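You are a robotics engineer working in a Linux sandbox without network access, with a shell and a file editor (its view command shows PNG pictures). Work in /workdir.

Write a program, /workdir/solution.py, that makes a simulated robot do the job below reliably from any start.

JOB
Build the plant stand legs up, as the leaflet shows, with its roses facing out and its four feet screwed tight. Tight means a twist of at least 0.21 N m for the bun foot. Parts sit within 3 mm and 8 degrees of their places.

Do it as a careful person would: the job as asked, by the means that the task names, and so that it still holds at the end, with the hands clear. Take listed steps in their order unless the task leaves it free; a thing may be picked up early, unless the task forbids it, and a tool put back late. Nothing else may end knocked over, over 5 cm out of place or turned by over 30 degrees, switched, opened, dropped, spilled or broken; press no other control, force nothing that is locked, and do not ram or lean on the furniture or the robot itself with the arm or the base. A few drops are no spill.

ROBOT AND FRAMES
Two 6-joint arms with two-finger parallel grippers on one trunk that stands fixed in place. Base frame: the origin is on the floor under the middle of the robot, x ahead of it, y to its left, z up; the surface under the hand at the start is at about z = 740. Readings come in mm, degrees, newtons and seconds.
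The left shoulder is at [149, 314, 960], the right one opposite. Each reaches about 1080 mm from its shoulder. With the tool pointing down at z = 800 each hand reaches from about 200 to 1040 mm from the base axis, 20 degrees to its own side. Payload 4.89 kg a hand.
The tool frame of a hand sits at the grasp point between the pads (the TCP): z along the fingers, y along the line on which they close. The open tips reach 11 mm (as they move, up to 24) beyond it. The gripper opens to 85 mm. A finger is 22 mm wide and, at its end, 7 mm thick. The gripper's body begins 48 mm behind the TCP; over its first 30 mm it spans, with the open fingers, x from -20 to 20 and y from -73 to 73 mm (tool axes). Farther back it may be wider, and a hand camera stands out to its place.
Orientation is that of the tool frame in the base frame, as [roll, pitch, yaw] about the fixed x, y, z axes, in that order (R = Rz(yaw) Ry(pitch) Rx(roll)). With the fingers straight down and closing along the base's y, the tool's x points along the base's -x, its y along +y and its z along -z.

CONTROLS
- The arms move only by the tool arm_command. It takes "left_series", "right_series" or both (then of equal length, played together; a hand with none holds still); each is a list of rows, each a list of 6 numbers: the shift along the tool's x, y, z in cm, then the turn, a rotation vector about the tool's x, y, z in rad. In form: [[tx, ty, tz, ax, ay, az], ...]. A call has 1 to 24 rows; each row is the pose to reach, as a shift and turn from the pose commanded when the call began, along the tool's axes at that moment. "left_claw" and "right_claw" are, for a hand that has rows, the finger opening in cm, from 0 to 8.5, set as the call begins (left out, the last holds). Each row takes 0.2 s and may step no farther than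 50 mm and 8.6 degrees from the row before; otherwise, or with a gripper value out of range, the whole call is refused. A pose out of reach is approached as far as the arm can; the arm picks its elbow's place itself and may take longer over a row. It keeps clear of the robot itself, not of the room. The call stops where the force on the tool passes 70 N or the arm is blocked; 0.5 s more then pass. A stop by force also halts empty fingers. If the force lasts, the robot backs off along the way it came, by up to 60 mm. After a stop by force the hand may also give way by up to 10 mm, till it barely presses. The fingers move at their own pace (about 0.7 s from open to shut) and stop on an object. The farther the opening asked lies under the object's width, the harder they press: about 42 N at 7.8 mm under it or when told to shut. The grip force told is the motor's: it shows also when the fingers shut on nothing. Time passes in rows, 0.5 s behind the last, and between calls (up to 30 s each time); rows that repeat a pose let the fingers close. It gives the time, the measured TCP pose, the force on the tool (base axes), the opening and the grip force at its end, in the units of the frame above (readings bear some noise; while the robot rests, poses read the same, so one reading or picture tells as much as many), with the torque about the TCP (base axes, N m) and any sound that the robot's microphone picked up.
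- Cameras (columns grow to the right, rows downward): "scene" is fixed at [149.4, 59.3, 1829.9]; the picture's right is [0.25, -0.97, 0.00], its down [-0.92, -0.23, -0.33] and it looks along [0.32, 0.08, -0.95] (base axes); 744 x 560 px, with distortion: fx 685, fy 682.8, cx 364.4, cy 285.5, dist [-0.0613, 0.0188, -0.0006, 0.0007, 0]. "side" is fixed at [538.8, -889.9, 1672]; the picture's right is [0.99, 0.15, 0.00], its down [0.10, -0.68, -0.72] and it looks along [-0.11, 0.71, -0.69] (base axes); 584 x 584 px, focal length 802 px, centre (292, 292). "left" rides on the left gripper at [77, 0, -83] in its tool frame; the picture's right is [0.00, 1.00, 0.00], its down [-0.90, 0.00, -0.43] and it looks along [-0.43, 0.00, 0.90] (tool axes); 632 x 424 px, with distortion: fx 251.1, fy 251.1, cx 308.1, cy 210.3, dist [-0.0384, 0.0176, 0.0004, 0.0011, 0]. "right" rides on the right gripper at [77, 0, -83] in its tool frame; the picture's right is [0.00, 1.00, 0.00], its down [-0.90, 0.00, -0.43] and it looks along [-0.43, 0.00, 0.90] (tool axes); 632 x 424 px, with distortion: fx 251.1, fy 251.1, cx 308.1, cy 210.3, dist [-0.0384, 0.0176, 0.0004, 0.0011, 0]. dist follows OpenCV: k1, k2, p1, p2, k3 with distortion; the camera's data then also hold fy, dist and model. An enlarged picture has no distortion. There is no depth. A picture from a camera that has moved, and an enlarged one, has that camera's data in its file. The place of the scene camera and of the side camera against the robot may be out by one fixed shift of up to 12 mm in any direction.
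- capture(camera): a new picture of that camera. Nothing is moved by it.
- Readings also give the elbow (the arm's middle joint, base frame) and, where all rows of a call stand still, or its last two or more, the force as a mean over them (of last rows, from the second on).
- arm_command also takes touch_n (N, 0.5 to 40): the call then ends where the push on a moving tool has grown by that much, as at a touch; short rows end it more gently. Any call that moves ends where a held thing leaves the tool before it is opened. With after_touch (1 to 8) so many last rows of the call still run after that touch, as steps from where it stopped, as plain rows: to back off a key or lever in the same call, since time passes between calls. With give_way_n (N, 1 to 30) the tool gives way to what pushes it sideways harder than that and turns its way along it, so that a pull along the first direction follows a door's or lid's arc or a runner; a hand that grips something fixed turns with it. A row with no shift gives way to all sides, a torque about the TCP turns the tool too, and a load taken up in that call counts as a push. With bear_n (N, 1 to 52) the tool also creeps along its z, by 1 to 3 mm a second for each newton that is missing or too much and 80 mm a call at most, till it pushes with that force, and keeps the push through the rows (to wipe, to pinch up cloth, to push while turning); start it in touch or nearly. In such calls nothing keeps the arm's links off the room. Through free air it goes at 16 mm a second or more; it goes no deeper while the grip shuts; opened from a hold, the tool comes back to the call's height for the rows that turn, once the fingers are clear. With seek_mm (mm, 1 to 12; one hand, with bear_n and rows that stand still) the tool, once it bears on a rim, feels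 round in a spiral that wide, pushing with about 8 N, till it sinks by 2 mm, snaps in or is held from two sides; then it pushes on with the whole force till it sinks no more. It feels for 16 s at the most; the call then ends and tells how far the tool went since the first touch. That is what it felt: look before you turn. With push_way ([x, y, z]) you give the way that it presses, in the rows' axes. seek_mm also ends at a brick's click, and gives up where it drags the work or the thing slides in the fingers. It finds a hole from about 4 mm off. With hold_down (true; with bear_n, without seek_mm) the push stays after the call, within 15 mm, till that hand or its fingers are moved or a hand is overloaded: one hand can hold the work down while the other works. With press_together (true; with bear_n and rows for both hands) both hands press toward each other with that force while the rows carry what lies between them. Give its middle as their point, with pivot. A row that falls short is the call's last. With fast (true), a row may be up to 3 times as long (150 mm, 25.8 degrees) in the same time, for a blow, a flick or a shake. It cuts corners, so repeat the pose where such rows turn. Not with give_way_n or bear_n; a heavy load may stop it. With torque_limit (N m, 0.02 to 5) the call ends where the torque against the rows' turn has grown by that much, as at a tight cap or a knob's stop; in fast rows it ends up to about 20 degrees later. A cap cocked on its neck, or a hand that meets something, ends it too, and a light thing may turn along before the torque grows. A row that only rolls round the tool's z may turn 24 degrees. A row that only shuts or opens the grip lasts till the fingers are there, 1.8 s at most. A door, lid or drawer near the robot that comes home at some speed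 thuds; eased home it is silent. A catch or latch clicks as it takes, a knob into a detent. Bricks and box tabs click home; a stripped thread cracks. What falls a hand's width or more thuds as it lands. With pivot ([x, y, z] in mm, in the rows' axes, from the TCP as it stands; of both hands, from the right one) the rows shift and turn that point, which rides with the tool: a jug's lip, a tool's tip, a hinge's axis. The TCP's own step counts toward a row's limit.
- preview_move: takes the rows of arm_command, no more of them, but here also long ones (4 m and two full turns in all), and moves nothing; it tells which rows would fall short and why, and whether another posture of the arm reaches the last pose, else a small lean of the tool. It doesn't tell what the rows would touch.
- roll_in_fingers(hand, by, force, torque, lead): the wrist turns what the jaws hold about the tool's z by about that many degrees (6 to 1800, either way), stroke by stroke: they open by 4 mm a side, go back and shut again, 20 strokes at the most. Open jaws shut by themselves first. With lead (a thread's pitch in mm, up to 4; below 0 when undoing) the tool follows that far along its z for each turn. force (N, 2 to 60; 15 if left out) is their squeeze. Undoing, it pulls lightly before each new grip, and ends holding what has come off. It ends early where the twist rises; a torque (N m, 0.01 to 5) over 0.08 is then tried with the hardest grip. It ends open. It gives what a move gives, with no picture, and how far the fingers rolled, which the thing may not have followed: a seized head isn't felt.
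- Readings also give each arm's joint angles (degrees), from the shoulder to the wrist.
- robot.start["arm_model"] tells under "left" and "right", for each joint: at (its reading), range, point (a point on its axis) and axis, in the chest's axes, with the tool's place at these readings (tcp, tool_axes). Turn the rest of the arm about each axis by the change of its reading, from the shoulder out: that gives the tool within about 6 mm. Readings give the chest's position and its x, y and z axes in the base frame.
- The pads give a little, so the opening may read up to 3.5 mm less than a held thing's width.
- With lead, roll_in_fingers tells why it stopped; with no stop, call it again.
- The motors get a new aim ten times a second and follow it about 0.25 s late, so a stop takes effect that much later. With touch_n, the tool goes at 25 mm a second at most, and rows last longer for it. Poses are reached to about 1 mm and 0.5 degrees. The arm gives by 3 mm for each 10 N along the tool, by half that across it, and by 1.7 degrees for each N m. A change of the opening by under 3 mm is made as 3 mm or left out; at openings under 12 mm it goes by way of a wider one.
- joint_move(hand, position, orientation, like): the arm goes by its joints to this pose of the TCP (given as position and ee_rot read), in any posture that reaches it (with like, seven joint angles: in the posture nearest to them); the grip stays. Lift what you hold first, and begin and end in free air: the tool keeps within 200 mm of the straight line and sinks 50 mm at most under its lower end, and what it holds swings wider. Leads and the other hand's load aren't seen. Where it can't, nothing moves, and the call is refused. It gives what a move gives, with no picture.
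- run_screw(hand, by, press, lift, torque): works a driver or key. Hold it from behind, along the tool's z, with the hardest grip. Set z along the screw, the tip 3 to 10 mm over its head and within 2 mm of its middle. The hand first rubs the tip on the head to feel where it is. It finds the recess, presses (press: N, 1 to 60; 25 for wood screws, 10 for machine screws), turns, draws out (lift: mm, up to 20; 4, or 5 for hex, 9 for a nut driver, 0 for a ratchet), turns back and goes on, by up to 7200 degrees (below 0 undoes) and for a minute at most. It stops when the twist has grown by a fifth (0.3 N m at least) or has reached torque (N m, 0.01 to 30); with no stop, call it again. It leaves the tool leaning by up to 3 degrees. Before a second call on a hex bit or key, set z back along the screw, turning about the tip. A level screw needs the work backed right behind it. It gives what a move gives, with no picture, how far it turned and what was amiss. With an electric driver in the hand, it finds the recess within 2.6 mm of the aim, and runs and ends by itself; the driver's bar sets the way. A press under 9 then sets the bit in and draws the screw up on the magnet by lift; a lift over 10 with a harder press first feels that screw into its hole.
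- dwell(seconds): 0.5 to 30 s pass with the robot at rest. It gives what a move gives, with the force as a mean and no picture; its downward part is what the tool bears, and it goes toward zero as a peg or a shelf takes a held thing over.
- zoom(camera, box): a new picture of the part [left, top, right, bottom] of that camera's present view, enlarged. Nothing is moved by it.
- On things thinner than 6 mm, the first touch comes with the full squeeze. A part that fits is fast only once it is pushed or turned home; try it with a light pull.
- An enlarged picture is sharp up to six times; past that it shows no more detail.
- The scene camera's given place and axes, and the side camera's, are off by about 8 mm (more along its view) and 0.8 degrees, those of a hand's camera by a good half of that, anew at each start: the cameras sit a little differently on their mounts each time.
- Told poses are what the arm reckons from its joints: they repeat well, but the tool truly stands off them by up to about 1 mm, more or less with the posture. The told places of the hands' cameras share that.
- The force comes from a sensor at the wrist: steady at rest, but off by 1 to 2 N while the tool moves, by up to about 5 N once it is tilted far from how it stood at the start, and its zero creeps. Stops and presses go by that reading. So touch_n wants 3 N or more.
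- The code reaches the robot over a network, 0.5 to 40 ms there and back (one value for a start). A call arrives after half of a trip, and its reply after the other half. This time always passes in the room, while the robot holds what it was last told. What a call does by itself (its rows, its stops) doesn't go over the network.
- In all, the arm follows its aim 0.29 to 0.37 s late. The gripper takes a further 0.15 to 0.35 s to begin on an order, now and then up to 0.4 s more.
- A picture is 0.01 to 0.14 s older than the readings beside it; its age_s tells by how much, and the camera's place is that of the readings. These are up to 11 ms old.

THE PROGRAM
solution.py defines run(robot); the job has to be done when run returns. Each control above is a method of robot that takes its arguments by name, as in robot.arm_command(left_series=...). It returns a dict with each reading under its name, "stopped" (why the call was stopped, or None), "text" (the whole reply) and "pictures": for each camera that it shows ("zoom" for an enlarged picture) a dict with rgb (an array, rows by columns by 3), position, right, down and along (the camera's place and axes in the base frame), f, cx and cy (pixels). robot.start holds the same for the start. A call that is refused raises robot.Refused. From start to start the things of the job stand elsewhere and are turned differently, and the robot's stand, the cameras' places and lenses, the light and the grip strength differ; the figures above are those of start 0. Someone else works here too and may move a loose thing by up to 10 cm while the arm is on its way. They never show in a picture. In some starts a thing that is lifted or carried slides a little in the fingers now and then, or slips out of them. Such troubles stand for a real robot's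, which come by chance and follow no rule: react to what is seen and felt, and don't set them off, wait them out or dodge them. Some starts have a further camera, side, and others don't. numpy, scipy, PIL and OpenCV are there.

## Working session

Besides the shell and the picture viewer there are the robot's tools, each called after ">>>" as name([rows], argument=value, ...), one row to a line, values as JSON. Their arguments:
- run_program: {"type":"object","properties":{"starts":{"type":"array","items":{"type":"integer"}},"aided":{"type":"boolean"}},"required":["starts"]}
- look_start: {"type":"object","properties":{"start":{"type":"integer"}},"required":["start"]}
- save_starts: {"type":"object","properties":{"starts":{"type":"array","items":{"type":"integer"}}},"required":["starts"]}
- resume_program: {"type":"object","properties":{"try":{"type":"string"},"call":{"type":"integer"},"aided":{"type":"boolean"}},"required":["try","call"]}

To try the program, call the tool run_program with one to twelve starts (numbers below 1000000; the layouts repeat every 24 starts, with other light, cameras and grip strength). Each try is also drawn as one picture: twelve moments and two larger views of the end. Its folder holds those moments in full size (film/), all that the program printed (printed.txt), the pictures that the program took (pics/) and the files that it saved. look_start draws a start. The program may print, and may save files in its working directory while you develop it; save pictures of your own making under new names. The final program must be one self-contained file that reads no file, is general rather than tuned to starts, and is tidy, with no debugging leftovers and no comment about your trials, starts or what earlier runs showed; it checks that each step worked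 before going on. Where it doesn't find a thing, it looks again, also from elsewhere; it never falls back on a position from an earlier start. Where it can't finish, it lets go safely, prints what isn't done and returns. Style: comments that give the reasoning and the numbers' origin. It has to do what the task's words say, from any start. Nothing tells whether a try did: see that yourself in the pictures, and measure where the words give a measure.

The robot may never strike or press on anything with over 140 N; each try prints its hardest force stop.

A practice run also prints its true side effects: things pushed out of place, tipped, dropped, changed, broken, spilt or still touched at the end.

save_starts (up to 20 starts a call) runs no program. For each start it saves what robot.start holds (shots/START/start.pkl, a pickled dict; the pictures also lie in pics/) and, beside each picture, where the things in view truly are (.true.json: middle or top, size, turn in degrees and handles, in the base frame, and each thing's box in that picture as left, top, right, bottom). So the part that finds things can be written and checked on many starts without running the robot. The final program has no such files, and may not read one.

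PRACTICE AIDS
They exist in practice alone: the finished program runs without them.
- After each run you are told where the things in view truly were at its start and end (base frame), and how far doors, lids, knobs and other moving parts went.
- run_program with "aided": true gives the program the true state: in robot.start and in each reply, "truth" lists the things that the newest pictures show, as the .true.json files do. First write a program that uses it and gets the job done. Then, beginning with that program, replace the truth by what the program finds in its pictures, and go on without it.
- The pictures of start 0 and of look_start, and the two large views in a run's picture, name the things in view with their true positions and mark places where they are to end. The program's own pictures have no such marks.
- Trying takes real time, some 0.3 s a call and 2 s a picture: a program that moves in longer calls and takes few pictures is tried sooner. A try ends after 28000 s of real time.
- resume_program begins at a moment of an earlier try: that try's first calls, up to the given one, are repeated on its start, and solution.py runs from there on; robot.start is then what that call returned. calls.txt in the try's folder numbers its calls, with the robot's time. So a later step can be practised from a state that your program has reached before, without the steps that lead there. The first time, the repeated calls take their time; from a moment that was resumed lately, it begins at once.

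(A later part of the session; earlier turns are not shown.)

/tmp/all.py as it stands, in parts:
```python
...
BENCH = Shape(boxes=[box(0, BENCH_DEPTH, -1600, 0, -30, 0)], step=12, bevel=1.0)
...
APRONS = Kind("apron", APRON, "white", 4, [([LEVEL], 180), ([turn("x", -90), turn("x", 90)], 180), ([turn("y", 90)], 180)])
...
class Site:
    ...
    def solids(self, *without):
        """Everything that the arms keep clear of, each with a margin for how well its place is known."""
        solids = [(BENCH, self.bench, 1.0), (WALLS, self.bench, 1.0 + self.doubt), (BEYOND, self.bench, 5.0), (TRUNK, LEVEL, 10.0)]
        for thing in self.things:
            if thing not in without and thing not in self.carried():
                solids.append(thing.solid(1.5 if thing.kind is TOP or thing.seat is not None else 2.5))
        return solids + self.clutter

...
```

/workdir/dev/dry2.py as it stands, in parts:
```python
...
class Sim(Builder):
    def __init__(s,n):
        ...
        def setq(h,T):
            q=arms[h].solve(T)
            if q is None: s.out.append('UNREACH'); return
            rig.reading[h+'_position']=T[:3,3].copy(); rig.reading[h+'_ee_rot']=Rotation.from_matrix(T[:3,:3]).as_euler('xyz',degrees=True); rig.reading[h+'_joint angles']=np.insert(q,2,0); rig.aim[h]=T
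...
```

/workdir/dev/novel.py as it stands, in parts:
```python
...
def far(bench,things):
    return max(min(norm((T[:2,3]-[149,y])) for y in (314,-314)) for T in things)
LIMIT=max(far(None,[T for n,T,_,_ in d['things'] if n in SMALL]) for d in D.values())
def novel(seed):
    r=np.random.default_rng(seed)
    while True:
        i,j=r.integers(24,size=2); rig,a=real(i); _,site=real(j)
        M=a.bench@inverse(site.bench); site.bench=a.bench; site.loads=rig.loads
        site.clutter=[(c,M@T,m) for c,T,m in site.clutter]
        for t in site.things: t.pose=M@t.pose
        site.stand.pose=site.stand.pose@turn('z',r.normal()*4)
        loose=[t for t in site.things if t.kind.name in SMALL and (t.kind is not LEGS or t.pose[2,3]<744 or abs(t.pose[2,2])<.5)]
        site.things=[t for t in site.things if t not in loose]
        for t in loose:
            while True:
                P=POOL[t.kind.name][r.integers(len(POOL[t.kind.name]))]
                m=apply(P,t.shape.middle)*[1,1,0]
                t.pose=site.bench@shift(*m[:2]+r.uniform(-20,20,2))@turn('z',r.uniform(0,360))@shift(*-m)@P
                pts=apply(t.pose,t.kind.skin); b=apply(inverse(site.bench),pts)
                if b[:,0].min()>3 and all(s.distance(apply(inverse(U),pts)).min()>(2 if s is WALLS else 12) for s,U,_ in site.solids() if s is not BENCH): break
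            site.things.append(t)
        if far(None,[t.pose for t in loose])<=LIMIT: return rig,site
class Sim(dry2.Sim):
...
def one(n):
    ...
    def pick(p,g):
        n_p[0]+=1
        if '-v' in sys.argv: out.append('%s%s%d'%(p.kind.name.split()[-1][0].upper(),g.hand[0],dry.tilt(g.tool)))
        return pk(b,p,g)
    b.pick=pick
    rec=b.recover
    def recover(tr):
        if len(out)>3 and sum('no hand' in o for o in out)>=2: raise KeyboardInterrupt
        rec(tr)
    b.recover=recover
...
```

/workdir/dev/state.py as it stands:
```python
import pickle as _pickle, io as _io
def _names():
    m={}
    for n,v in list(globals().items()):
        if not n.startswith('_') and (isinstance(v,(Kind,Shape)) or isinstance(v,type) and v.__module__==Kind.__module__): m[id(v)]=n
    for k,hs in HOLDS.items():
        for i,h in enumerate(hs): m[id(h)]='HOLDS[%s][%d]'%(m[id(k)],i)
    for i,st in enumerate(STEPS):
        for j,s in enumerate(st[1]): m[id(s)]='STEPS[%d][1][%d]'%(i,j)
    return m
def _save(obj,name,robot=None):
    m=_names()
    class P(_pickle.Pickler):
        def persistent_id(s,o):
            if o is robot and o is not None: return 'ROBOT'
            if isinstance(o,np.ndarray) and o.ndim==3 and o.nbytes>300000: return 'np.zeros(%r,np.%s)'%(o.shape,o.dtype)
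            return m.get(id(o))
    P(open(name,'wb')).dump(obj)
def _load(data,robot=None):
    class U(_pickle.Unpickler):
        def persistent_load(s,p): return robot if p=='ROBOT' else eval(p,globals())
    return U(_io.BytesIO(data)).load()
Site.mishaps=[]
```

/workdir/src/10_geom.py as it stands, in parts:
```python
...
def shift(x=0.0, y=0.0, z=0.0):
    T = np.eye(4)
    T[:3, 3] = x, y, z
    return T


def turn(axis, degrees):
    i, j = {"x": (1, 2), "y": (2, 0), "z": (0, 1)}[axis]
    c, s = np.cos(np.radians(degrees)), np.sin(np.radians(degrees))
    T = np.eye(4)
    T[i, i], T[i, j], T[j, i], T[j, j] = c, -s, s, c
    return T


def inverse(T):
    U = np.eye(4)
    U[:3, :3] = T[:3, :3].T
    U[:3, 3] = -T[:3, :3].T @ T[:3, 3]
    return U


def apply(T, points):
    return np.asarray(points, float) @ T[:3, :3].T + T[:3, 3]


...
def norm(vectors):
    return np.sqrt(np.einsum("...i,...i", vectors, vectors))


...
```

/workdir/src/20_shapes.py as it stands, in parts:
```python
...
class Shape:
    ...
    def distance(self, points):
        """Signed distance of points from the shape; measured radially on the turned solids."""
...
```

```bash
cd /workdir && python3 - <<'E'
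s=open('dev/novel.py').read()
s=s.replace("        if far(None,[t.pose for t in loose])<=LIMIT: return rig,site","        if far(None,[t.pose for t in loose])<=LIMIT and (seed<120 or min(norm((t.middle-a_.shoulder)[:2]) for t in loose for a_ in rig.arms.values())>205): return rig,site")
s=s.replace("""        n_p[0]+=1
""","""        n_p[0]+=1
        if n_p[0]==1 and n>=120 and n%2:
            r=np.random.default_rng(n)
            for _ in range(50):
                T=shift(*apply(turn('z',r.uniform(0,360)),[r.uniform(60,100),0,0]))@p.pose; pts=apply(T,p.kind.skin); u=apply(inverse(b.site.bench),pts)
                if T[2,3]<744+12*(p.kind is not APRONS and abs(T[2,2]-1)>.1) and u[:,0].min()>10 and all(sh.distance(apply(inverse(U),pts)).min()>15 for sh,U,_ in b.site.solids(p) if sh is not BENCH) and far(None,[T])<LIMIT+20:
                    p.pose=T; out.append('MOVED %s %s'%(p.kind.name,apply(inverse(b.site.bench),p.middle)[:2].round())); return False
""")
s=s.replace("if q is None: s.out.append('UNREACH'); return","XX")
open('dev/novel.py','w').write(s)
E
export OMP_NUM_THREADS=1; nohup python3 dev/novel.py 120 300 > /tmp/novel2.txt 2>&1 &
cat src/10_geom.py src/20_shapes.py src/30_vision.py
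```

```text
# ---------------------------------------------------------------- poses

def shift(x=0.0, y=0.0, z=0.0):
    T = np.eye(4)
    T[:3, 3] = x, y, z
    return T


def turn(axis, degrees):
    i, j = {"x": (1, 2), "y": (2, 0), "z": (0, 1)}[axis]
    c, s = np.cos(np.radians(degrees)), np.sin(np.radians(degrees))
    T = np.eye(4)
    T[i, i], T[i, j], T[j, i], T[j, j] = c, -s, s, c
    return T


def inverse(T):
    U = np.eye(4)
    U[:3, :3] = T[:3, :3].T
    U[:3, 3] = -T[:3, :3].T @ T[:3, 3]
    return U


def apply(T, points):
    return np.asarray(points, float) @ T[:3, :3].T + T[:3, 3]


def from_twist(twist):
    """Pose from a shift and a rotation vector in radians."""
    T = shift(*twist[:3])
    T[:3, :3] = Rotation.from_rotvec(twist[3:]).as_matrix()
    return T


def to_twist(T):
    return np.r_[T[:3, 3], Rotation.from_matrix(T[:3, :3]).as_rotvec()]


def apart(A, B):
    """Distance and angle between two poses."""
    twist = to_twist(inverse(A) @ B)
    return norm(twist[:3]), np.degrees(norm(twist[3:]))


def blend(A, B, share):
    return A @ from_twist(share * to_twist(inverse(A) @ B))


def straight(start, goal, stride):
    """Poses that lead from one to another in steps of at most that length and 7.5 degrees."""
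    distance, angle = apart(start, goal)
    n = int(max(distance / stride, angle / 7.5)) + 1
    return [blend(start, goal, (k + 1) / n) for k in range(n)]


def heading(vector):
    return np.degrees(np.arctan2(vector[1], vector[0]))


def wrap(degrees, period=360.0):
    return (degrees + period / 2) % period - period / 2


def norm(vectors):
    return np.sqrt(np.einsum("...i,...i", vectors, vectors))


def largest(vectors):
    """The largest of three coordinates; several times as quick as max."""
    return np.maximum(np.maximum(vectors[..., 0], vectors[..., 1]), vectors[..., 2])


def unit(vectors):
    return vectors / np.maximum(norm(vectors), 1e-9)[..., None]


def hand_pose(point, side, lean=0.0):
    """Fingers down at a point, the camera on the heading `side`, the hand leaning toward the camera."""
    return shift(*point) @ turn("z", side) @ turn("y", lean) @ turn("x", 180)


# ---------------------------------------------------------------- shapes

UP = np.array([0.0, 0.0, 1.0])


def box(x0, x1, y0, y1, z0, z1):
    return np.array([[x0, y0, z0], [x1, y1, z1]], float)


def corners(bounds):
    return np.array(list(itertools.product(*np.transpose(bounds))))


def line_marks(a, b, facing, step):
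    """Points, tangents and the surface's normal along a line drawn on a surface."""
    a, b = np.array(a, float), np.array(b, float)
    n = max(4, int(norm(b - a) / step))
    points = a + np.outer((np.arange(n) + 0.5) / n, b - a)
    return np.c_[points, np.tile(unit(b - a), (n, 1)), np.tile(facing, (n, 1))]


def ring_marks(x, y, z, radius, facing, n=20):
    t = np.arange(n) * 2 * np.pi / n
    c, s, o = np.cos(t), np.sin(t), np.zeros(n)
    return np.c_[x + radius * c, y + radius * s, o + z, -s, c, o, o, o, o + facing]


class Shape:
    """A union of boxes and of solids turned about z, with the lines that a camera sees on it.

    A turned solid is (x, y, profile), the profile a list of (z, radius) from the bottom up.
    `hidden` boxes block the view and the way, but their edges are too vague to be fitted.
    """

    def __init__(self, boxes=(), turned=(), marks=(), hidden=(), step=3.0, bevel=0.5):
        self.boxes = np.array(list(boxes) + list(hidden)).reshape(-1, 2, 3)
        self.turned = [(np.array([x, y]), np.array(profile, float)) for x, y, profile in turned]
        self.marks = np.vstack(list(marks) + [np.zeros((0, 9))])
        self.bevel = bevel
        # Points whose convex hulls make up the shape.
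        self.pieces = [corners(b) for b in self.boxes]
        self.pieces += [np.vstack([ring_marks(*xy, z, r, 1, 12)[:, :3] for z, r in profile]) for xy, profile in self.turned]
        self.hull = np.vstack(self.pieces)
        self.bounds = np.array([self.hull.min(0), self.hull.max(0)])
        self.middle = self.bounds.mean(0)
        self.radius = norm(self.bounds[1] - self.middle)
        self.creases = self._find_creases(boxes, step)
        self.flanks, self.rims, self.grooves = self._find_flanks(step), self._find_rims(step, 1), self._find_rims(step, -1)

    def distance(self, points):
        """Signed distance of points from the shape; measured radially on the turned solids."""
        out = np.full(points.shape[:-1], 1e6)
        for low, high in self.boxes:
            d = np.maximum(low - points, points - high)
            out = np.minimum(out, norm(np.maximum(d, 0)) + np.minimum(largest(d), 0))
        for xy, profile in self.turned:
            z = points[..., 2]
            dr = norm(points[..., :2] - xy) - np.interp(z, *profile.T)
            dz = np.maximum(profile[0, 0] - z, z - profile[-1, 0])
            out = np.minimum(out, np.hypot(np.maximum(dr, 0), np.maximum(dz, 0)) + np.minimum(np.maximum(dr, dz), 0))
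        return out

    def skin(self, step):
        """Points spread over the surface."""
        points = []
        for low, high in self.boxes:
            ticks = [np.linspace(a, b, int(np.ceil((b - a) / step)) + 1) for a, b in zip(low, high)]
            points.append(np.stack(np.meshgrid(*ticks), -1).reshape(-1, 3))
        for xy, profile in self.turned:
            heights = np.linspace(profile[0, 0], profile[-1, 0], int(np.ptp(profile[:, 0]) / step) + 2)
            ends = [(z, inner) for z, r in profile[[0, -1]] for inner in np.arange(r - step, 0, -step)]
            for z, r in ends + list(zip(heights, np.interp(heights, *profile.T))):
                points.append(ring_marks(*xy, z, r, 1, int(2 * np.pi * r / step) + 3)[:, :3])
        points = np.vstack(points)
        return points[self.distance(points) > -0.5]

    def _find_creases(self, boxes, step):
        """Points on the boxes' edges that are outer edges of the union: point, tangent, both normals."""
        rows = [np.zeros((0, 12))]
        for b, axis, i, j in itertools.product(boxes, range(3), (0, 1), (0, 1)):
            u, v = (axis + 1) % 3, (axis + 2) % 3
            ends = np.zeros((2, 3))
            ends[:, axis], ends[:, u], ends[:, v] = b[:, axis] + [0.7, -0.7], b[i, u], b[j, v]
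            n1, n2 = np.eye(3)[u] * (2 * i - 1), np.eye(3)[v] * (2 * j - 1)
            line = line_marks(*ends, n1, step)
            free = [self.distance(line[:, :3] + 0.2 * (s * n1 + t * n2)) > 0 for s, t in ((1, 1), (1, -1), (-1, 1))]
            rows.append(np.c_[line, np.tile(n2, (len(line), 1))][np.all(free, 0)])
        rows = np.vstack(rows)
        return rows[np.sort(np.unique(np.round(rows[:, :3] / (0.3 * step)), axis=0, return_index=True)[1])]

    def _find_flanks(self, step):
        """Points along the turned profiles: axis x and y, z, radius, and the normal's r and z parts."""
        rows = [np.zeros((0, 6))]
        for xy, profile in self.turned:
            for a, b in zip(profile[:-1], profile[1:]):
                n = max(1, int(norm(b - a) / step))
                dz, dr = unit(b - a)
                points = a + np.outer((np.arange(n) + 0.5) / n, b - a)
                rows.append(np.c_[np.tile(xy, (n, 1)), points, np.tile([dz, -dr], (n, 1))])
        return np.vstack(rows)

    def _find_rims(self, step, sign):
        """Points round the outer (sign 1) or inner (-1) corners of the turned profiles: point, tangent, both normals."""
        rows = [np.zeros((0, 12))]
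        for xy, profile in self.turned:
            slopes = unit(np.diff(np.vstack([[profile[0, 0], 0], profile, [profile[-1, 0], 0]]), axis=0))
            for (z, r), below, above in zip(profile, slopes, slopes[1:]):
                if sign * (below[1] - above[1]) > 0:
                    ring = ring_marks(*xy, z, r, 1, int(2 * np.pi * r / step) + 6)
                    radial = np.cross(ring[:, 3:6], UP)
                    rows.append(np.c_[ring[:, :6], *(dz * radial - dr * UP for dz, dr in (below, above))])
        return np.vstack(rows)

    def lines(self, eye):
        """Points and tangents of the creases, outlines and marks that face an eye (in the shape's frame)."""
        marks = self.marks[np.sum(unit(eye - self.marks[:, :3]) * self.marks[:, 6:], 1) > 0.15]
        p, tangent, n1, n2 = np.split(self.creases, 4, 1)
        ray = unit(eye - p)
        f1, f2 = np.sum(ray * n1, 1, keepdims=True), np.sum(ray * n2, 1, keepdims=True)
        # A rounded edge shows at its middle when both faces are seen, else where the ray grazes it.
        out = np.where(f1 * f2 > 0, unit(n1 + n2), unit(np.abs(f2) * n1 + np.abs(f1) * n2))
        seen = np.maximum(f1, f2)[:, 0] > 0.05
        found = [marks[:, :6], np.c_[p + self.bevel * (out - n1 - n2), tangent][seen]]
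        p, tangent, n1, n2 = np.split(self.grooves, 4, 1)
        found.append(self.grooves[np.minimum(np.sum((eye - p) * n1, 1), np.sum((eye - p) * n2, 1)) > 0, :6])
        # On a turned solid the outline runs where the surface turns away from the eye.
        p, tangent, n1, n2 = np.split(self.rims, 4, 1)
        outline = [self.rims[np.sum((eye - p) * n1, 1) * np.sum((eye - p) * n2, 1) < 0, :6]]
        xy, z, r, nr, nz = self.flanks[:, :2], *self.flanks[:, 2:].T
        offset = eye[:2] - xy
        cos = (nr * r - nz * (eye[2] - z)) / np.maximum(nr * norm(offset), 1e-9)
        for sign in (1, -1):
            t = np.arctan2(offset[:, 1], offset[:, 0]) + sign * np.arccos(np.clip(cos, -1, 1))
            radial = np.c_[np.cos(t), np.sin(t)]
            p = np.c_[xy + r[:, None] * radial, z]
            outline.append(np.c_[p, unit(np.cross(np.c_[nr[:, None] * radial, nz], eye - p))][np.abs(cos) < 1])
        outline = np.vstack(outline)
        if not len(self.boxes):
            # A bead hardly shows against the same part's paint behind it.
            beyond = outline[:, None, :3] + unit(outline[:, None, :3] - eye) * np.arange(4, 90, 4.0)[:, None]
            outline = outline[self.distance(beyond).min(1) > -0.4]
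        found.append(outline)
        found = np.vstack(found)
        return found[:, :3], found[:, 3:]


# ---------------------------------------------------------------- pictures and edge fitting

class View:
    """A picture with its camera. `mounts` holds each camera's measured offset from its told place."""

    def __init__(self, camera, picture, mounts):
        self.camera, self.mounts = camera, mounts
        self.rgb = cv2.GaussianBlur(picture["rgb"].astype(np.float32), (0, 0), 0.8)
        self.open = picture.get("open", np.ones(self.rgb.shape[:2], np.uint8))
        self.focal = np.array([picture["f"], picture.get("fy", picture["f"])])
        # Picture coordinates count from the first pixel's corner, array indices from its middle.
        self.centre = np.array([picture["cx"], picture["cy"]]) - 0.5
        self.lens = picture.get("dist")
        self.told = shift(*picture["position"])
        axes = np.c_[picture["right"], picture["down"], picture["along"]]
        self.told[:3, :3] = Rotation.from_matrix(axes).as_matrix()
        self.slack = np.eye(4)

    @property
    def pose(self):
        return self.told @ self.mounts[self.camera] @ self.slack

    @property
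    def eye(self):
        return self.pose[:3, 3]

    def project(self, points):
        q = apply(inverse(self.pose), points)
        xy = q[..., :2] / np.maximum(q[..., 2:], 1.0)
        if self.lens is not None:
            k1, k2, p1, p2, k3 = self.lens
            x, y = np.clip(xy[..., 0], -3, 3), np.clip(xy[..., 1], -3, 3)
            r = x * x + y * y
            gain = 1 + r * (k1 + r * (k2 + r * k3))
            xy = np.stack([x * gain + 2 * p1 * x * y + p2 * (r + 2 * x * x),
                           y * gain + p1 * (r + 2 * y * y) + 2 * p2 * x * y], -1)
        return xy * self.focal + self.centre

    def shows(self, points, border=3):
        uv = self.project(points)
        return np.all((uv >= border) & (uv < np.array(self.rgb.shape[1::-1]) - 1 - border), -1)

    def clear(self, points):
        """Which points are in the picture and not behind the robot."""
        uv = np.clip(np.rint(self.project(points)), 0, np.array(self.open.shape[::-1]) - 1).astype(int)
        return self.shows(points) & (self.open[uv[..., 1], uv[..., 0]] > 0)

    def cover(self, points):
        """Mark the outline round these points as hidden by the robot."""
        points = points[apply(inverse(self.pose), points)[:, 2] > 10]
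        if len(points) > 2:
            cv2.fillConvexPoly(self.open, cv2.convexHull(np.rint(self.project(points)).astype(np.int32)), 0)

    def cover_fingers(self, opening, margin):
        """For a hand's camera: mark its own fingers, and nothing else, as in the way."""
        self.open[:] = 1
        for b in finger_boxes(opening):
            self.cover(apply(self.tool, corners(b + [[-margin], [margin]])))

    def colours(self, points):
        """Colours at a two-dimensional array of points."""
        uv = self.project(points).astype(np.float32)
        return cv2.remap(self.rgb, uv[..., 0], uv[..., 1], cv2.INTER_LINEAR, borderMode=cv2.BORDER_REPLICATE)

    def pixel(self, points):
        """Size of a pixel at these points."""
        return apply(inverse(self.pose), points)[..., 2] / self.focal[0]


def in_sight(eye, points, solids):
    """Which points no solid (shape, pose, margin) hides from the eye."""
    rays, depth = unit(eye - points), norm(eye - points)
    free = np.ones(len(points), bool)
    for shape, T, margin in solids:
        offset = apply(T, shape.middle) - points
        along = np.sum(offset * rays, 1)
        reach = shape.radius + max(margin, 0)
        near = free & (norm(offset - along[:, None] * rays) < reach) & (along > -reach)
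        if not near.any():
            continue
        # March from where each ray enters the shape's bounding box, in strides that cannot skip a rod.
        U = inverse(T)
        p, d = apply(U, points[near]), rays[near] @ U[:3, :3].T
        grown = shape.bounds + max(margin, 0) * np.array([[-1], [1]])
        t = (grown[:, None] - p) / np.where(np.abs(d) < 1e-9, 1e-9, d)
        first, last = np.maximum(t.min(0).max(1), 0), np.minimum(t.max(0).min(1), depth[near] - 15)
        cut = last > first
        if cut.any():
            first, last = first[cut, None], last[cut, None]
            steps = first + (last - first) * np.linspace(0, 1, int((last - first).max() / 3) + 4)
            blocked = shape.distance(p[cut, None] + steps[..., None] * d[cut, None]).min(1) < margin
            free[np.flatnonzero(near)[cut][blocked]] = False
    return free


class Edges:
    """The lines of a shape that a view should show, and the picture's contrast across each of them."""

    def __init__(self, view, shape, T, reach, others=()):
        points, tangents = shape.lines(apply(inverse(T), view.eye))
        points, tangents = apply(T, points), tangents @ T[:3, :3].T
        keep = view.clear(points)
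        keep[keep] = in_sight(view.eye, points[keep], [(shape, T, -0.35), *others])
        across = np.cross(tangents, unit(view.eye - points))
        keep &= norm(across) > 0.25
        self.points, self.across, tangents = points[keep], unit(across[keep]), tangents[keep]
        self.pixel = view.pixel(self.points)
        if len(self.points) < 8:
            self.points, self.across, self.pixel = self.points[:0], self.across[:0], self.pixel[:0]
            self.offsets, self.contrast = np.linspace(-1, 1, 5), np.zeros((0, 5))
            return
        pixel = np.median(self.pixel)
        reach = max(reach, 3 * pixel)
        stride = max(pixel / 2, reach / 40)
        self.offsets = np.arange(-int(reach / stride) - 2, int(reach / stride) + 3) * stride
        # Contrast is taken over about two pixels, and averaged along the line against the grain.
        gap = max(1, int(round(pixel / stride)))
        samples = self.points[:, None] + self.offsets[:, None] * self.across[:, None]
        slide = tangents[:, None] * min(1.5 * pixel, 0.7)
        colour = sum(view.colours(samples + k * slide) for k in (-1, 0, 1)) / 3
        self.contrast = np.zeros(samples.shape[:2])
        self.contrast[:, gap:-gap] = norm(colour[:, 2 * gap:] - colour[:, :-2 * gap]) / np.sqrt(3)

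    def nearest(self, spread):
        """Offset of the likeliest edge at each point, and how clear it is (0 where there is none)."""
        c = self.contrast
        peak = np.zeros(c.shape, bool)
        # Under 5 grey levels a step is no more than the cameras' grain.
        peak[:, 1:-1] = (c[:, 1:-1] >= c[:, :-2]) & (c[:, 1:-1] > c[:, 2:]) & (c[:, 1:-1] > 5) & (c[:, :-2] * c[:, 2:] > 0)
        spread = np.maximum(spread, 1.2 * self.pixel)[:, None]
        merit = peak * np.sqrt(c) * np.exp(-0.5 * (self.offsets / spread) ** 2)
        rows, k = np.arange(len(c)), np.clip(merit.argmax(1), 1, c.shape[1] - 2)
        low, mid, high = c[rows, k - 1], c[rows, k], c[rows, k + 1]
        fine = np.clip((low - high) / np.minimum(2 * (low - 2 * mid + high), -1e-6), -0.5, 0.5)
        offset = self.offsets[k] + fine * (self.offsets[1] - self.offsets[0])
        return offset, (merit[rows, k] > 0.02) * np.minimum(mid / 20, 1)

    def slopes(self, frame):
        """How far each edge moves across itself for a twist of the shape in that frame."""
        U = inverse(frame)
        across = self.across @ U[:3, :3].T
        return np.c_[across, np.cross(apply(U, self.points), across)]

    def equations(self, spread):
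        """Offsets and their weights; edges far beyond the spread are taken for something else's."""
        offset, clear = self.nearest(spread)
        noise = np.hypot(0.12, 0.3 * self.pixel)
        return offset, clear / noise ** 2 / (1 + (offset / np.maximum(0.6 * spread, noise)) ** 2) ** 2

    def matches(self):
        """How well the picture shows each point's line where it should be, from 0 to 1."""
        offset, clear = self.nearest(0.4)
        return (np.abs(offset) < np.maximum(0.55, 0.8 * self.pixel)) * np.sqrt(clear)

    def support(self):
        return float(np.mean(self.matches())) if len(self.points) else 0.0

    def lengths(self, view):
        """How many pixels of line the picture should show, and how many it does."""
        uv = view.project(self.points)
        spacing = (norm(uv[:, None] - uv) + 40 * np.eye(len(uv))).min(1, initial=40)
        return spacing.sum(), spacing @ self.matches()


def spreads(mm, degrees):
    return np.maximum(np.r_[mm, np.radians(degrees)], 1e-6)


def fit(views, shape, T, freedom, reach, others=(), frame=None):
    """Move a shape from pose T onto its edges in the views; gives the pose and its support.

    `freedom` says how far it may have shifted and turned, along the axes of `frame` (by default the
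    base's axes at the shape's middle); `reach` is how far from T its edges are looked for.
    """
    frame = shift(*apply(T, shape.middle)) if frame is None else frame
    twist = np.zeros(6)

    def moved():
        return frame @ from_twist(twist) @ inverse(frame) @ T

    if reach > 2:
        twist = _best_jump([Edges(v, shape, T, 1.6 * reach, others) for v in views], frame, freedom, reach)
    for spread in [s for s in (4.0, 3.0, 2.2) if s < reach / 3] + [1.5, 1.0, 0.6, 0.4, 0.3]:
        normal, pull = np.diag(freedom ** -2), -twist / freedom ** 2
        for view in views:
            edges = Edges(view, shape, moved(), 2.5 * spread, others)
            offset, weight = edges.equations(spread)
            slopes = edges.slopes(shift(*frame[:3, :3] @ twist[:3]) @ frame)
            # Neighbouring points err alike, so a view counts as some 30 separate readings.
            weight = weight * min(1, 30 / max(len(weight), 1))
            normal += slopes.T @ (slopes * weight[:, None])
            pull += slopes.T @ (offset * weight)
        twist = twist + np.linalg.solve(normal, pull)
    edges = [Edges(v, shape, moved(), 1.2, others) for v in views]
    count = sum(len(e.points) for e in edges)
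    return moved(), sum(e.support() * len(e.points) for e in edges) / max(count, 20)


def _best_jump(edge_sets, frame, freedom, reach):
    """Try a grid of twists over the three freest directions; gives the one that meets most edges."""
    edge_sets = [e for e in edge_sets if len(e.points)]
    if not edge_sets:
        return np.zeros(6)
    slopes = [e.slopes(frame) for e in edge_sets]
    lever = np.maximum(np.percentile(np.abs(np.vstack(slopes)), 90, 0), 1e-3)
    span = np.minimum(2.5 * freedom * lever, reach)
    axes = [np.zeros(1)] * 6
    for k in np.argsort(-span)[:3]:
        n = min(int(span[k] / 0.7), 8)
        axes[k] = np.linspace(-1, 1, 2 * n + 1) * (n > 0) * span[k] / lever[k]
    twists = np.stack(np.meshgrid(*axes, indexing="ij"), -1).reshape(-1, 6)
    merit = np.zeros(len(twists))
    for edges, slope in zip(edge_sets, slopes):
        stride = edges.offsets[1] - edges.offsets[0]
        strength = np.sqrt(np.clip(edges.contrast - 4, 0, 40)).astype(np.float32)
        width = 2 * int(max(0.35, reach / 20) / stride) + 1
        strength = cv2.dilate(strength, np.ones((1, width), np.uint8))
        rows = np.arange(0, len(slope), 1 + len(slope) // 250)
        at = np.rint((twists @ slope[rows].T - edges.offsets[0]) / stride).astype(int)
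        merit += strength[rows, np.clip(at, 0, strength.shape[1] - 1)].mean(1) * len(slope)
    return twists[np.argmax(merit * (1 - 0.01 * np.sum((twists / freedom) ** 2, 1)))]


def adjust_mounts(views, things, mounts, doubts, table):
    """Refine the cameras' mounts, the things' places and the table's height together; gives that height.

    `things` are (shape, pose) lists that are changed in place; `doubts` maps each camera to be
    refined to how far off its mount may be.
    """
    cameras = list(doubts)
    first_view = 6 * len(cameras)
    first_thing = first_view + 6 * len(views)
    # The arm stands off its told pose by up to 1 mm, which differs from view to view.
    view_doubts = [spreads([0.3] * 3, [0.03] * 3) if v.camera in HANDS else np.full(6, 1e-6) for v in views]
    doubt = np.concatenate([doubts[c] for c in cameras] + view_doubts + [[20, 20, 0.2]] * len(things) + [[1.0]])
    total = np.zeros(len(doubt))
    total[first_view:first_thing] = np.concatenate([to_twist(view.slack) for view in views])
    for spread in (2.0, 1.2, 0.7, 0.4, 0.3):
        normal, pull = np.diag(doubt ** -2), -total / doubt ** 2
        for (i, view), (j, (shape, T)) in itertools.product(enumerate(views), enumerate(things)):
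            others = [(s, U, 0.5) for k, (s, U) in enumerate(things) if k != j]
            edges = Edges(view, shape, T, 2.5 * spread, others)
            offset, weight = edges.equations(spread)
            slopes = np.zeros((len(offset), len(doubt)))
            own = edges.slopes(shift(*T[:3, 3]))
            slopes[:, first_thing + 3 * j:first_thing + 3 * j + 3], slopes[:, -1] = own[:, [0, 1, 5]], own[:, 2]
            slopes[:, first_view + 6 * i:first_view + 6 * i + 6] = -edges.slopes(view.pose)
            if view.camera in cameras:
                k = 6 * cameras.index(view.camera)
                slopes[:, k:k + 6] = -edges.slopes(view.pose)
            normal += slopes.T @ (slopes * weight[:, None]) / 5
            pull += slopes.T @ (offset * weight) / 5
        step = np.linalg.solve(normal, pull)
        total += step
        for k, camera in enumerate(cameras):
            mounts[camera] = mounts[camera] @ from_twist(step[6 * k:6 * k + 6])
        for i, view in enumerate(views):
            view.slack = view.slack @ from_twist(step[first_view + 6 * i:first_view + 6 * i + 6])
        for j, thing in enumerate(things):
            x, y, yaw = step[first_thing + 3 * j:first_thing + 3 * j + 3]
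            at = thing[1][:3, 3]
            thing[1] = shift(*(at + [x, y, step[-1]])) @ turn("z", np.degrees(yaw)) @ shift(*-at) @ thing[1]
    return table + total[-1]
```

```bash
cd /workdir; cat /tmp/novel2.txt | tail -5; wc -l /tmp/novel2.txt; grep -E 'LEFT|EXC' /tmp/novel2.txt; ps aux | grep novel | head
```

```text
0 /tmp/novel2.txt
agent    14310  0.0  0.0   4320  2696 ?        S    17:41   0:00 grep novel
```

```bash
cd /workdir; diff -ru bak/src_037 src | head -400; cmp solution.py bak/solution_038_24of24.py && echo same
```

```text
diff -ru bak/src_037/75_plan.py src/75_plan.py
--- bak/src_037/75_plan.py	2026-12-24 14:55:59.471600366 +0000
+++ src/75_plan.py	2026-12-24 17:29:11.904512401 +0000
@@ -6,6 +6,7 @@
 SIGHT = 45.0        # with a part this far over a rod, the hand's camera sees the tip past it
 SPARE = 16.0        # the fingers open this much wider than the part
 LEAST_GAP = -2.0    # as a last resort the hand may use up this much of the obstacles' margins
+RUN_UP = 12.0       # a rake comes down this far behind its part
 NO_ARM = np.array([[0, 0, -1e4, 0]])
 
 
@@ -102,10 +103,11 @@
     def __init__(self, hand, hold, part, bench, side, slant, cant, length):
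         frame = shift(*part.middle[:2], bench[2, 3]) @ turn("z", side)
         x, _, z = apply(inverse(frame) @ part.pose, part.shape.hull).T
-        behind = np.max(z * np.tan(np.radians(slant)) - x) + 12
+        behind = np.max(z * np.tan(np.radians(slant)) - x) + RUN_UP
         tip = frame @ shift(length - behind, -0.3 * cant, 7) @ turn("x", -cant) @ turn("y", 90 + slant)
         pose = tip @ shift(-RAIL.bounds[1, 0], 0, -RAIL_HEIGHT)
-        self.part, self.pull, self.style = part, length * frame[:3, 0], (side, slant, cant, length)
+        self.part, self.style = part, (side, slant, cant, length)
+        self.pull, self.draw = length * frame[:3, 0], (length - RUN_UP) * frame[:3, 0]
         super().__init__(hand, hold, pose if hold.tool[2, 2] < 0 else pose @ RAIL_FLIP, [-self.pull, (z.max() + 15) * UP - self.pull])
 
 
@@ -256,7 +258,7 @@
     def resting_places(self, part, tilt):
         """Poses in which a part can be set down on the bare bench, the better places first."""
         round_here = part.kind in (LEGS, FEET) and abs(tilt[2, 2]) > 0.9
-        for spot, yaw in itertools.product(self.site.free_spots(part)[:14], [LEVEL] if round_here else turns(30)):
+        for spot, yaw in itertools.product(self.site.free_spots(part)[:24], [LEVEL] if round_here else turns(30)):
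             if self.site.has_room(part, spot @ yaw @ tilt):
                 yield spot @ yaw @ tilt
 
@@ -299,29 +301,42 @@
         halfway = [tilts[0] for tilts, _ in kind.rests if abs(tilts[0][2, 0]) > 0.9]
         return self.set_down(part, picks, [kind.resting(part.pose)] + halfway, righting)
 
+    @staticmethod
+    def _ease(room, part, offset):
+        """How well a usual hold gets at a part that is shifted so: the room that it leaves, and nearness to the shoulder."""
+        tools = (shift(*offset) @ T @ hold.tool for hold in HOLDS[part.kind] for T in hold.suits(part.kind, part.pose)[::2])
+        Q, best = [q for q in map(room.arm.solve, tools) if q is not None], -40.0
+        if Q:
+            gaps = room.gaps(np.array(Q), hand_skin(HOLDS[part.kind][0].opening), 12.0)
+            best = gaps[gaps[:, 0] > -0.5, 1:].min(1).max(initial=best)
+        return best - 0.08 * norm(part.middle + offset - room.arm.shoulder)
+
     def best_stroke(self, part):
-        """The stroke that brings a part nearest to a shoulder, and the neighbours in its way; or None."""
+        """The stroke after which a part is most easily gripped, and the neighbours in its way; or None."""
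         neighbours, hold, rated = self.site.neighbours(part), RAKE_HOLDS[0], []
         skin = np.vstack([hand_skin(hold.width), apply(inverse(hold.tool), RAILS.skin)])
-        for hand in HANDS:
-            arm, fixed = self.rig.arms[hand], self._room(hand, (part, *neighbours))
-            loose, toward = Room(arm, [t.solid(2.5) for t in neighbours], NO_ARM), arm.shoulder - part.middle
-            # A slant of 20 degrees would tip a standing leg over.
-            slants = (0, 10) if np.ptp(apply(part.pose, part.shape.hull)[:, 2]) > 60 else (0, 10, 20, 30)
-            for style in itertools.product(heading(toward) + np.arange(-60, 61, 6), slants, (0, -12, 12)):
-                for length in (45, 75, 110, 150):
+        rooms = {hand: self._room(hand, (part, *neighbours)) for hand in HANDS}
+        # A stroke has to gain something, or the part would be pushed to and fro.
+        least = max(self._ease(room, part, 0 * UP) for room in rooms.values()) + 2
+        # A slant of 20 degrees would tip a standing leg over.
+        slants = (0, 10) if np.ptp(apply(part.pose, part.shape.hull)[:, 2]) > 60 else (0, 10, 20, 30)
+        for hand, fixed in rooms.items():
+            loose = Room(fixed.arm, [t.solid(2.5) for t in neighbours], NO_ARM)
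+            for style in itertools.product(heading(fixed.arm.shoulder - part.middle) + np.arange(-96, 97, 6), slants, (0, -12, 12)):
+                for length in (35, 50, 65, 85, 110, 150):
                     stroke = Stroke(hand, hold, part, self.site.bench, *style, length)
-                    Q = [arm.solve(T) for T in stroke.way(20.0)]
+                    Q = [fixed.arm.solve(T) for T in stroke.way(20.0)]
                     if any(q is None for q in Q):
                         break
-                    drawn = apply(inverse(stroke.tool) @ shift(*stroke.pull) @ part.pose, part.kind.skin)
+                    drawn = apply(inverse(stroke.tool) @ shift(*stroke.draw) @ part.pose, part.kind.skin)
                     gaps = [np.minimum(room.gaps(np.array(Q), skin, 10.0).min(0), room.gaps(np.array(Q[:length // 20]), drawn, 10.0).min(0))
                             for room in (fixed, loose)]
                     gap, in_the_way = gaps[0][1:].min(), [t for t, g in zip(neighbours, gaps[1]) if g < 5]
                     if gap < 2:
                         break
-                    merit = gap + 0.1 * stroke.pull @ unit(toward) - 0.05 * norm(np.array(style[1:])) - 4 * len(in_the_way)
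-                    rated.append((merit, stroke, in_the_way))
+                    ease = self._once((hand, part, style[0], length), lambda: self._ease(fixed, part, stroke.draw))
+                    if ease > least:
+                        rated.append((ease + gap - 0.05 * norm(np.array(style[1:])) - 4 * len(in_the_way), stroke, in_the_way))
         return max(rated, key=lambda r: r[0])[1:] if rated else None
 
     def rake(self, part, keep_from, depth):
@@ -353,8 +368,9 @@
             return self.set_down(part, picks, part.kind.rests_from(part.pose), openness)
 
         picks, neighbours = self.picks(part), self.site.neighbours(part)
-        if picks:
-            return lift_out(picks)
+        plan = lift_out(picks)
+        if plan:
+            return plan
         gap, pick = self.squeeze_in(part)
         wider, freer = self.squeeze_in(part, *neighbours) if gap < 6 and depth else (gap, pick)
         for other in neighbours if wider > max(gap + 2, 2) else ():
diff -ru bak/src_037/85_work.py src/85_work.py
--- bak/src_037/85_work.py	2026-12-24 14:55:59.471701616 +0000
+++ src/85_work.py	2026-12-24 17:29:11.904779442 +0000
@@ -148,14 +148,14 @@
                 raise Trouble(f"the {part.kind.name} has not stayed where it was put")
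 
     def put_back(self, hand):
-        """Find the held part a place on the bench."""
-        load = self.site.loads[hand]
+        """Find the held part a roomy place on the bench, or else take it back to where it came from."""
+        load, planner = self.site.loads[hand], Planner(self.rig, self.site)
         part = load.part
-        plan = Planner(self.rig, self.site).set_down(
-            part, [Grip(hand, load.hold, part.pose)], part.kind.rests_from(load.origin), lambda pose: 0.0)
-        if not plan:
+        plan = planner.set_down(part, [Grip(hand, load.hold, part.pose)], part.kind.rests_from(load.origin), lambda pose: 0.0)
+        put = plan[2] if plan else planner.on_bench(hand, load.hold, part, load.origin)
+        if not put:
             raise Trouble(f"there is no room to put the {part.kind.name} down")
-        self.set_down(plan[2])
+        self.set_down(put)
 
     def rake(self, stroke):
         """Draw a part toward the robot with the held rail, put the rail down, and see where the part has got to."""
same
```

```bash
cd /workdir; cat dev/novel.py; cat dev/build.py
```

```text
"""novel.py A B [-v]  the real move sequence, blind and perfect, on made-up layouts"""
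import sys; sys.path.insert(0,'/workdir/dev'); sys.path.insert(0,'/tmp')
import dry, dry2
G=dry.source.__globals__; globals().update({k:v for k,v in G.items() if not k.startswith('__')})
real=dry.site_for
D={s:pickle.load(open(f'/workdir/sites/{s}.pkl','rb')) for s in range(24)}
SMALL={'corner block':BLOCKS,'leg':LEGS,'bun foot':FEET}
POOL={n:[inverse(d['bench'])@T for d in D.values() for m,T,_,_ in d['things'] if m==n and (n!='leg' or T[2,3]<744 or abs(T[2,2])<.5)] for n in SMALL}
def far(bench,things):
    return max(min(norm((T[:2,3]-[149,y])) for y in (314,-314)) for T in things)
LIMIT=max(far(None,[T for n,T,_,_ in d['things'] if n in SMALL]) for d in D.values())
def novel(seed):
    r=np.random.default_rng(seed)
    while True:
        i,j=r.integers(24,size=2); rig,a=real(i); _,site=real(j)
        M=a.bench@inverse(site.bench); site.bench=a.bench; site.loads=rig.loads
        site.clutter=[(c,M@T,m) for c,T,m in site.clutter]
        for t in site.things: t.pose=M@t.pose
        site.stand.pose=site.stand.pose@turn('z',r.normal()*4)
        loose=[t for t in site.things if t.kind.name in SMALL and (t.kind is not LEGS or t.pose[2,3]<744 or abs(t.pose[2,2])<.5)]
        site.things=[t for t in site.things if t not in loose]
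        for t in loose:
            while True:
                P=POOL[t.kind.name][r.integers(len(POOL[t.kind.name]))]
                m=apply(P,t.shape.middle)*[1,1,0]
                t.pose=site.bench@shift(*m[:2]+r.uniform(-20,20,2))@turn('z',r.uniform(0,360))@shift(*-m)@P
                pts=apply(t.pose,t.kind.skin); b=apply(inverse(site.bench),pts)
                if b[:,0].min()>3 and all(s.distance(apply(inverse(U),pts)).min()>(2 if s is WALLS else 12) for s,U,_ in site.solids() if s is not BENCH): break
            site.things.append(t)
        if far(None,[t.pose for t in loose])<=LIMIT and (seed<120 or min(norm((t.middle-a_.shoulder)[:2]) for t in loose for a_ in rig.arms.values())>205): return rig,site
class Sim(dry2.Sim):
    def rake(s,stroke):
        Handler.rake(s,stroke); s.out.append('RAKE')
        p=stroke.part; p.pose=shift(*stroke.pull*(1-12/norm(stroke.pull)))@p.pose; p.lost=False
        if p not in s.site.things: s.site.things.append(p)
    def survey(s,*a):
        for h in HANDS: s.park(h)
        if not s.site.loads:
            for p in s.all:
                if p not in s.site.things: p.lost=False; s.site.things.append(p)
def one(n):
    t=time.time(); dry2.site_for=novel; b=Sim(n); b.early=[]; b.all=list(b.site.things); out=b.out; G['print']=lambda *a:out.append(str(a[0]))
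    G['Site'].stands_still=lambda *a:True
    pk=Sim.pick; n_p=[0]
    def pick(p,g):
        n_p[0]+=1
        if n_p[0]==1 and n>=120 and n%2:
            r=np.random.default_rng(n)
            for _ in range(50):
                T=shift(*apply(turn('z',r.uniform(0,360)),[r.uniform(60,100),0,0]))@p.pose; pts=apply(T,p.kind.skin); u=apply(inverse(b.site.bench),pts)
                if T[2,3]<744+12*(p.kind is not APRONS and abs(T[2,2]-1)>.1) and u[:,0].min()>10 and all(sh.distance(apply(inverse(U),pts)).min()>15 for sh,U,_ in b.site.solids(p) if sh is not BENCH) and far(None,[T])<LIMIT+20:
                    p.pose=T; out.append('MOVED %s %s'%(p.kind.name,apply(inverse(b.site.bench),p.middle)[:2].round())); return False
        if '-v' in sys.argv: out.append('%s%s%d'%(p.kind.name.split()[-1][0].upper(),g.hand[0],dry.tilt(g.tool)))
        return pk(b,p,g)
    b.pick=pick
    rec=b.recover
    def recover(tr):
        if len(out)>3 and sum('no hand' in o for o in out)>=2: raise KeyboardInterrupt
        rec(tr)
    b.recover=recover
    try: b.build()
    except KeyboardInterrupt: pass
    except Exception as e:
        import traceback; out.append('EXC '+traceback.format_exc()[-300:])
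    left=[k for k,_,c in b.steps_left()]
    where=[apply(inverse(b.site.bench),p.middle).round()[:2].tolist() for p in b.all if left and p.kind is left[0] and p.seat is None]
    B=inverse(b.site.bench)
    o=[]; [o.append(x) for x in out if not o or x!=o[-1] or '-v' in sys.argv]
    return f'{n} robot {B[:2,3].round()} {heading(B[:3,0]):.0f} picks {n_p[0]} gap {b.least:.0f} T={time.time()-t:.0f} {"LEFT "+left[0].name+str(where) if left else ""} | '+'; '.join(o)[:300]
if __name__=='__main__':
    import multiprocessing as mp
    a=[int(x) for x in sys.argv[1:] if x[0]!='-']
    with mp.Pool(2) as p:
        for l in p.imap_unordered(one,range(*a) if '-l' not in sys.argv else a): print(l,flush=True)
"""build.py            tidy file
build.py t [hook.py]         with trace; the hook runs at import
build.py t RUN N [hook.py]   resume from state N of that run"""
import sys,glob,os,base64,zlib
files=sorted(glob.glob('/workdir/src/*.py'))
s=''.join(open(f).read() for f in files)
a=sys.argv[1:]
if a:
    st=hook=extra=''
    if len(a)==2: extra=open(a[1]).read()
    if len(a)>2:
        f=glob.glob(f'/workdir/runs/{a[1]}*/state{int(a[2]):04d}.pkl')[0]; print(f)
        st=base64.b64encode(zlib.compress(open(f,'rb').read())).decode()
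    if len(a)>3: hook=open(a[3]).read()
    s+='\n\n'+open('/workdir/dev/state.py').read()+open('/workdir/dev/trace.py').read()+f'_RESUME={st!r}\n_HOOK={hook!r}\n'+extra
open('/workdir/solution.py','w').write(s); compile(s,'solution.py','exec'); print(len(s.splitlines()),'lines')
```

```bash
sleep 575; wc -l /tmp/novel2.txt; grep -E 'LEFT|EXC' /tmp/novel2.txt
```

```text
14 /tmp/novel2.txt
```

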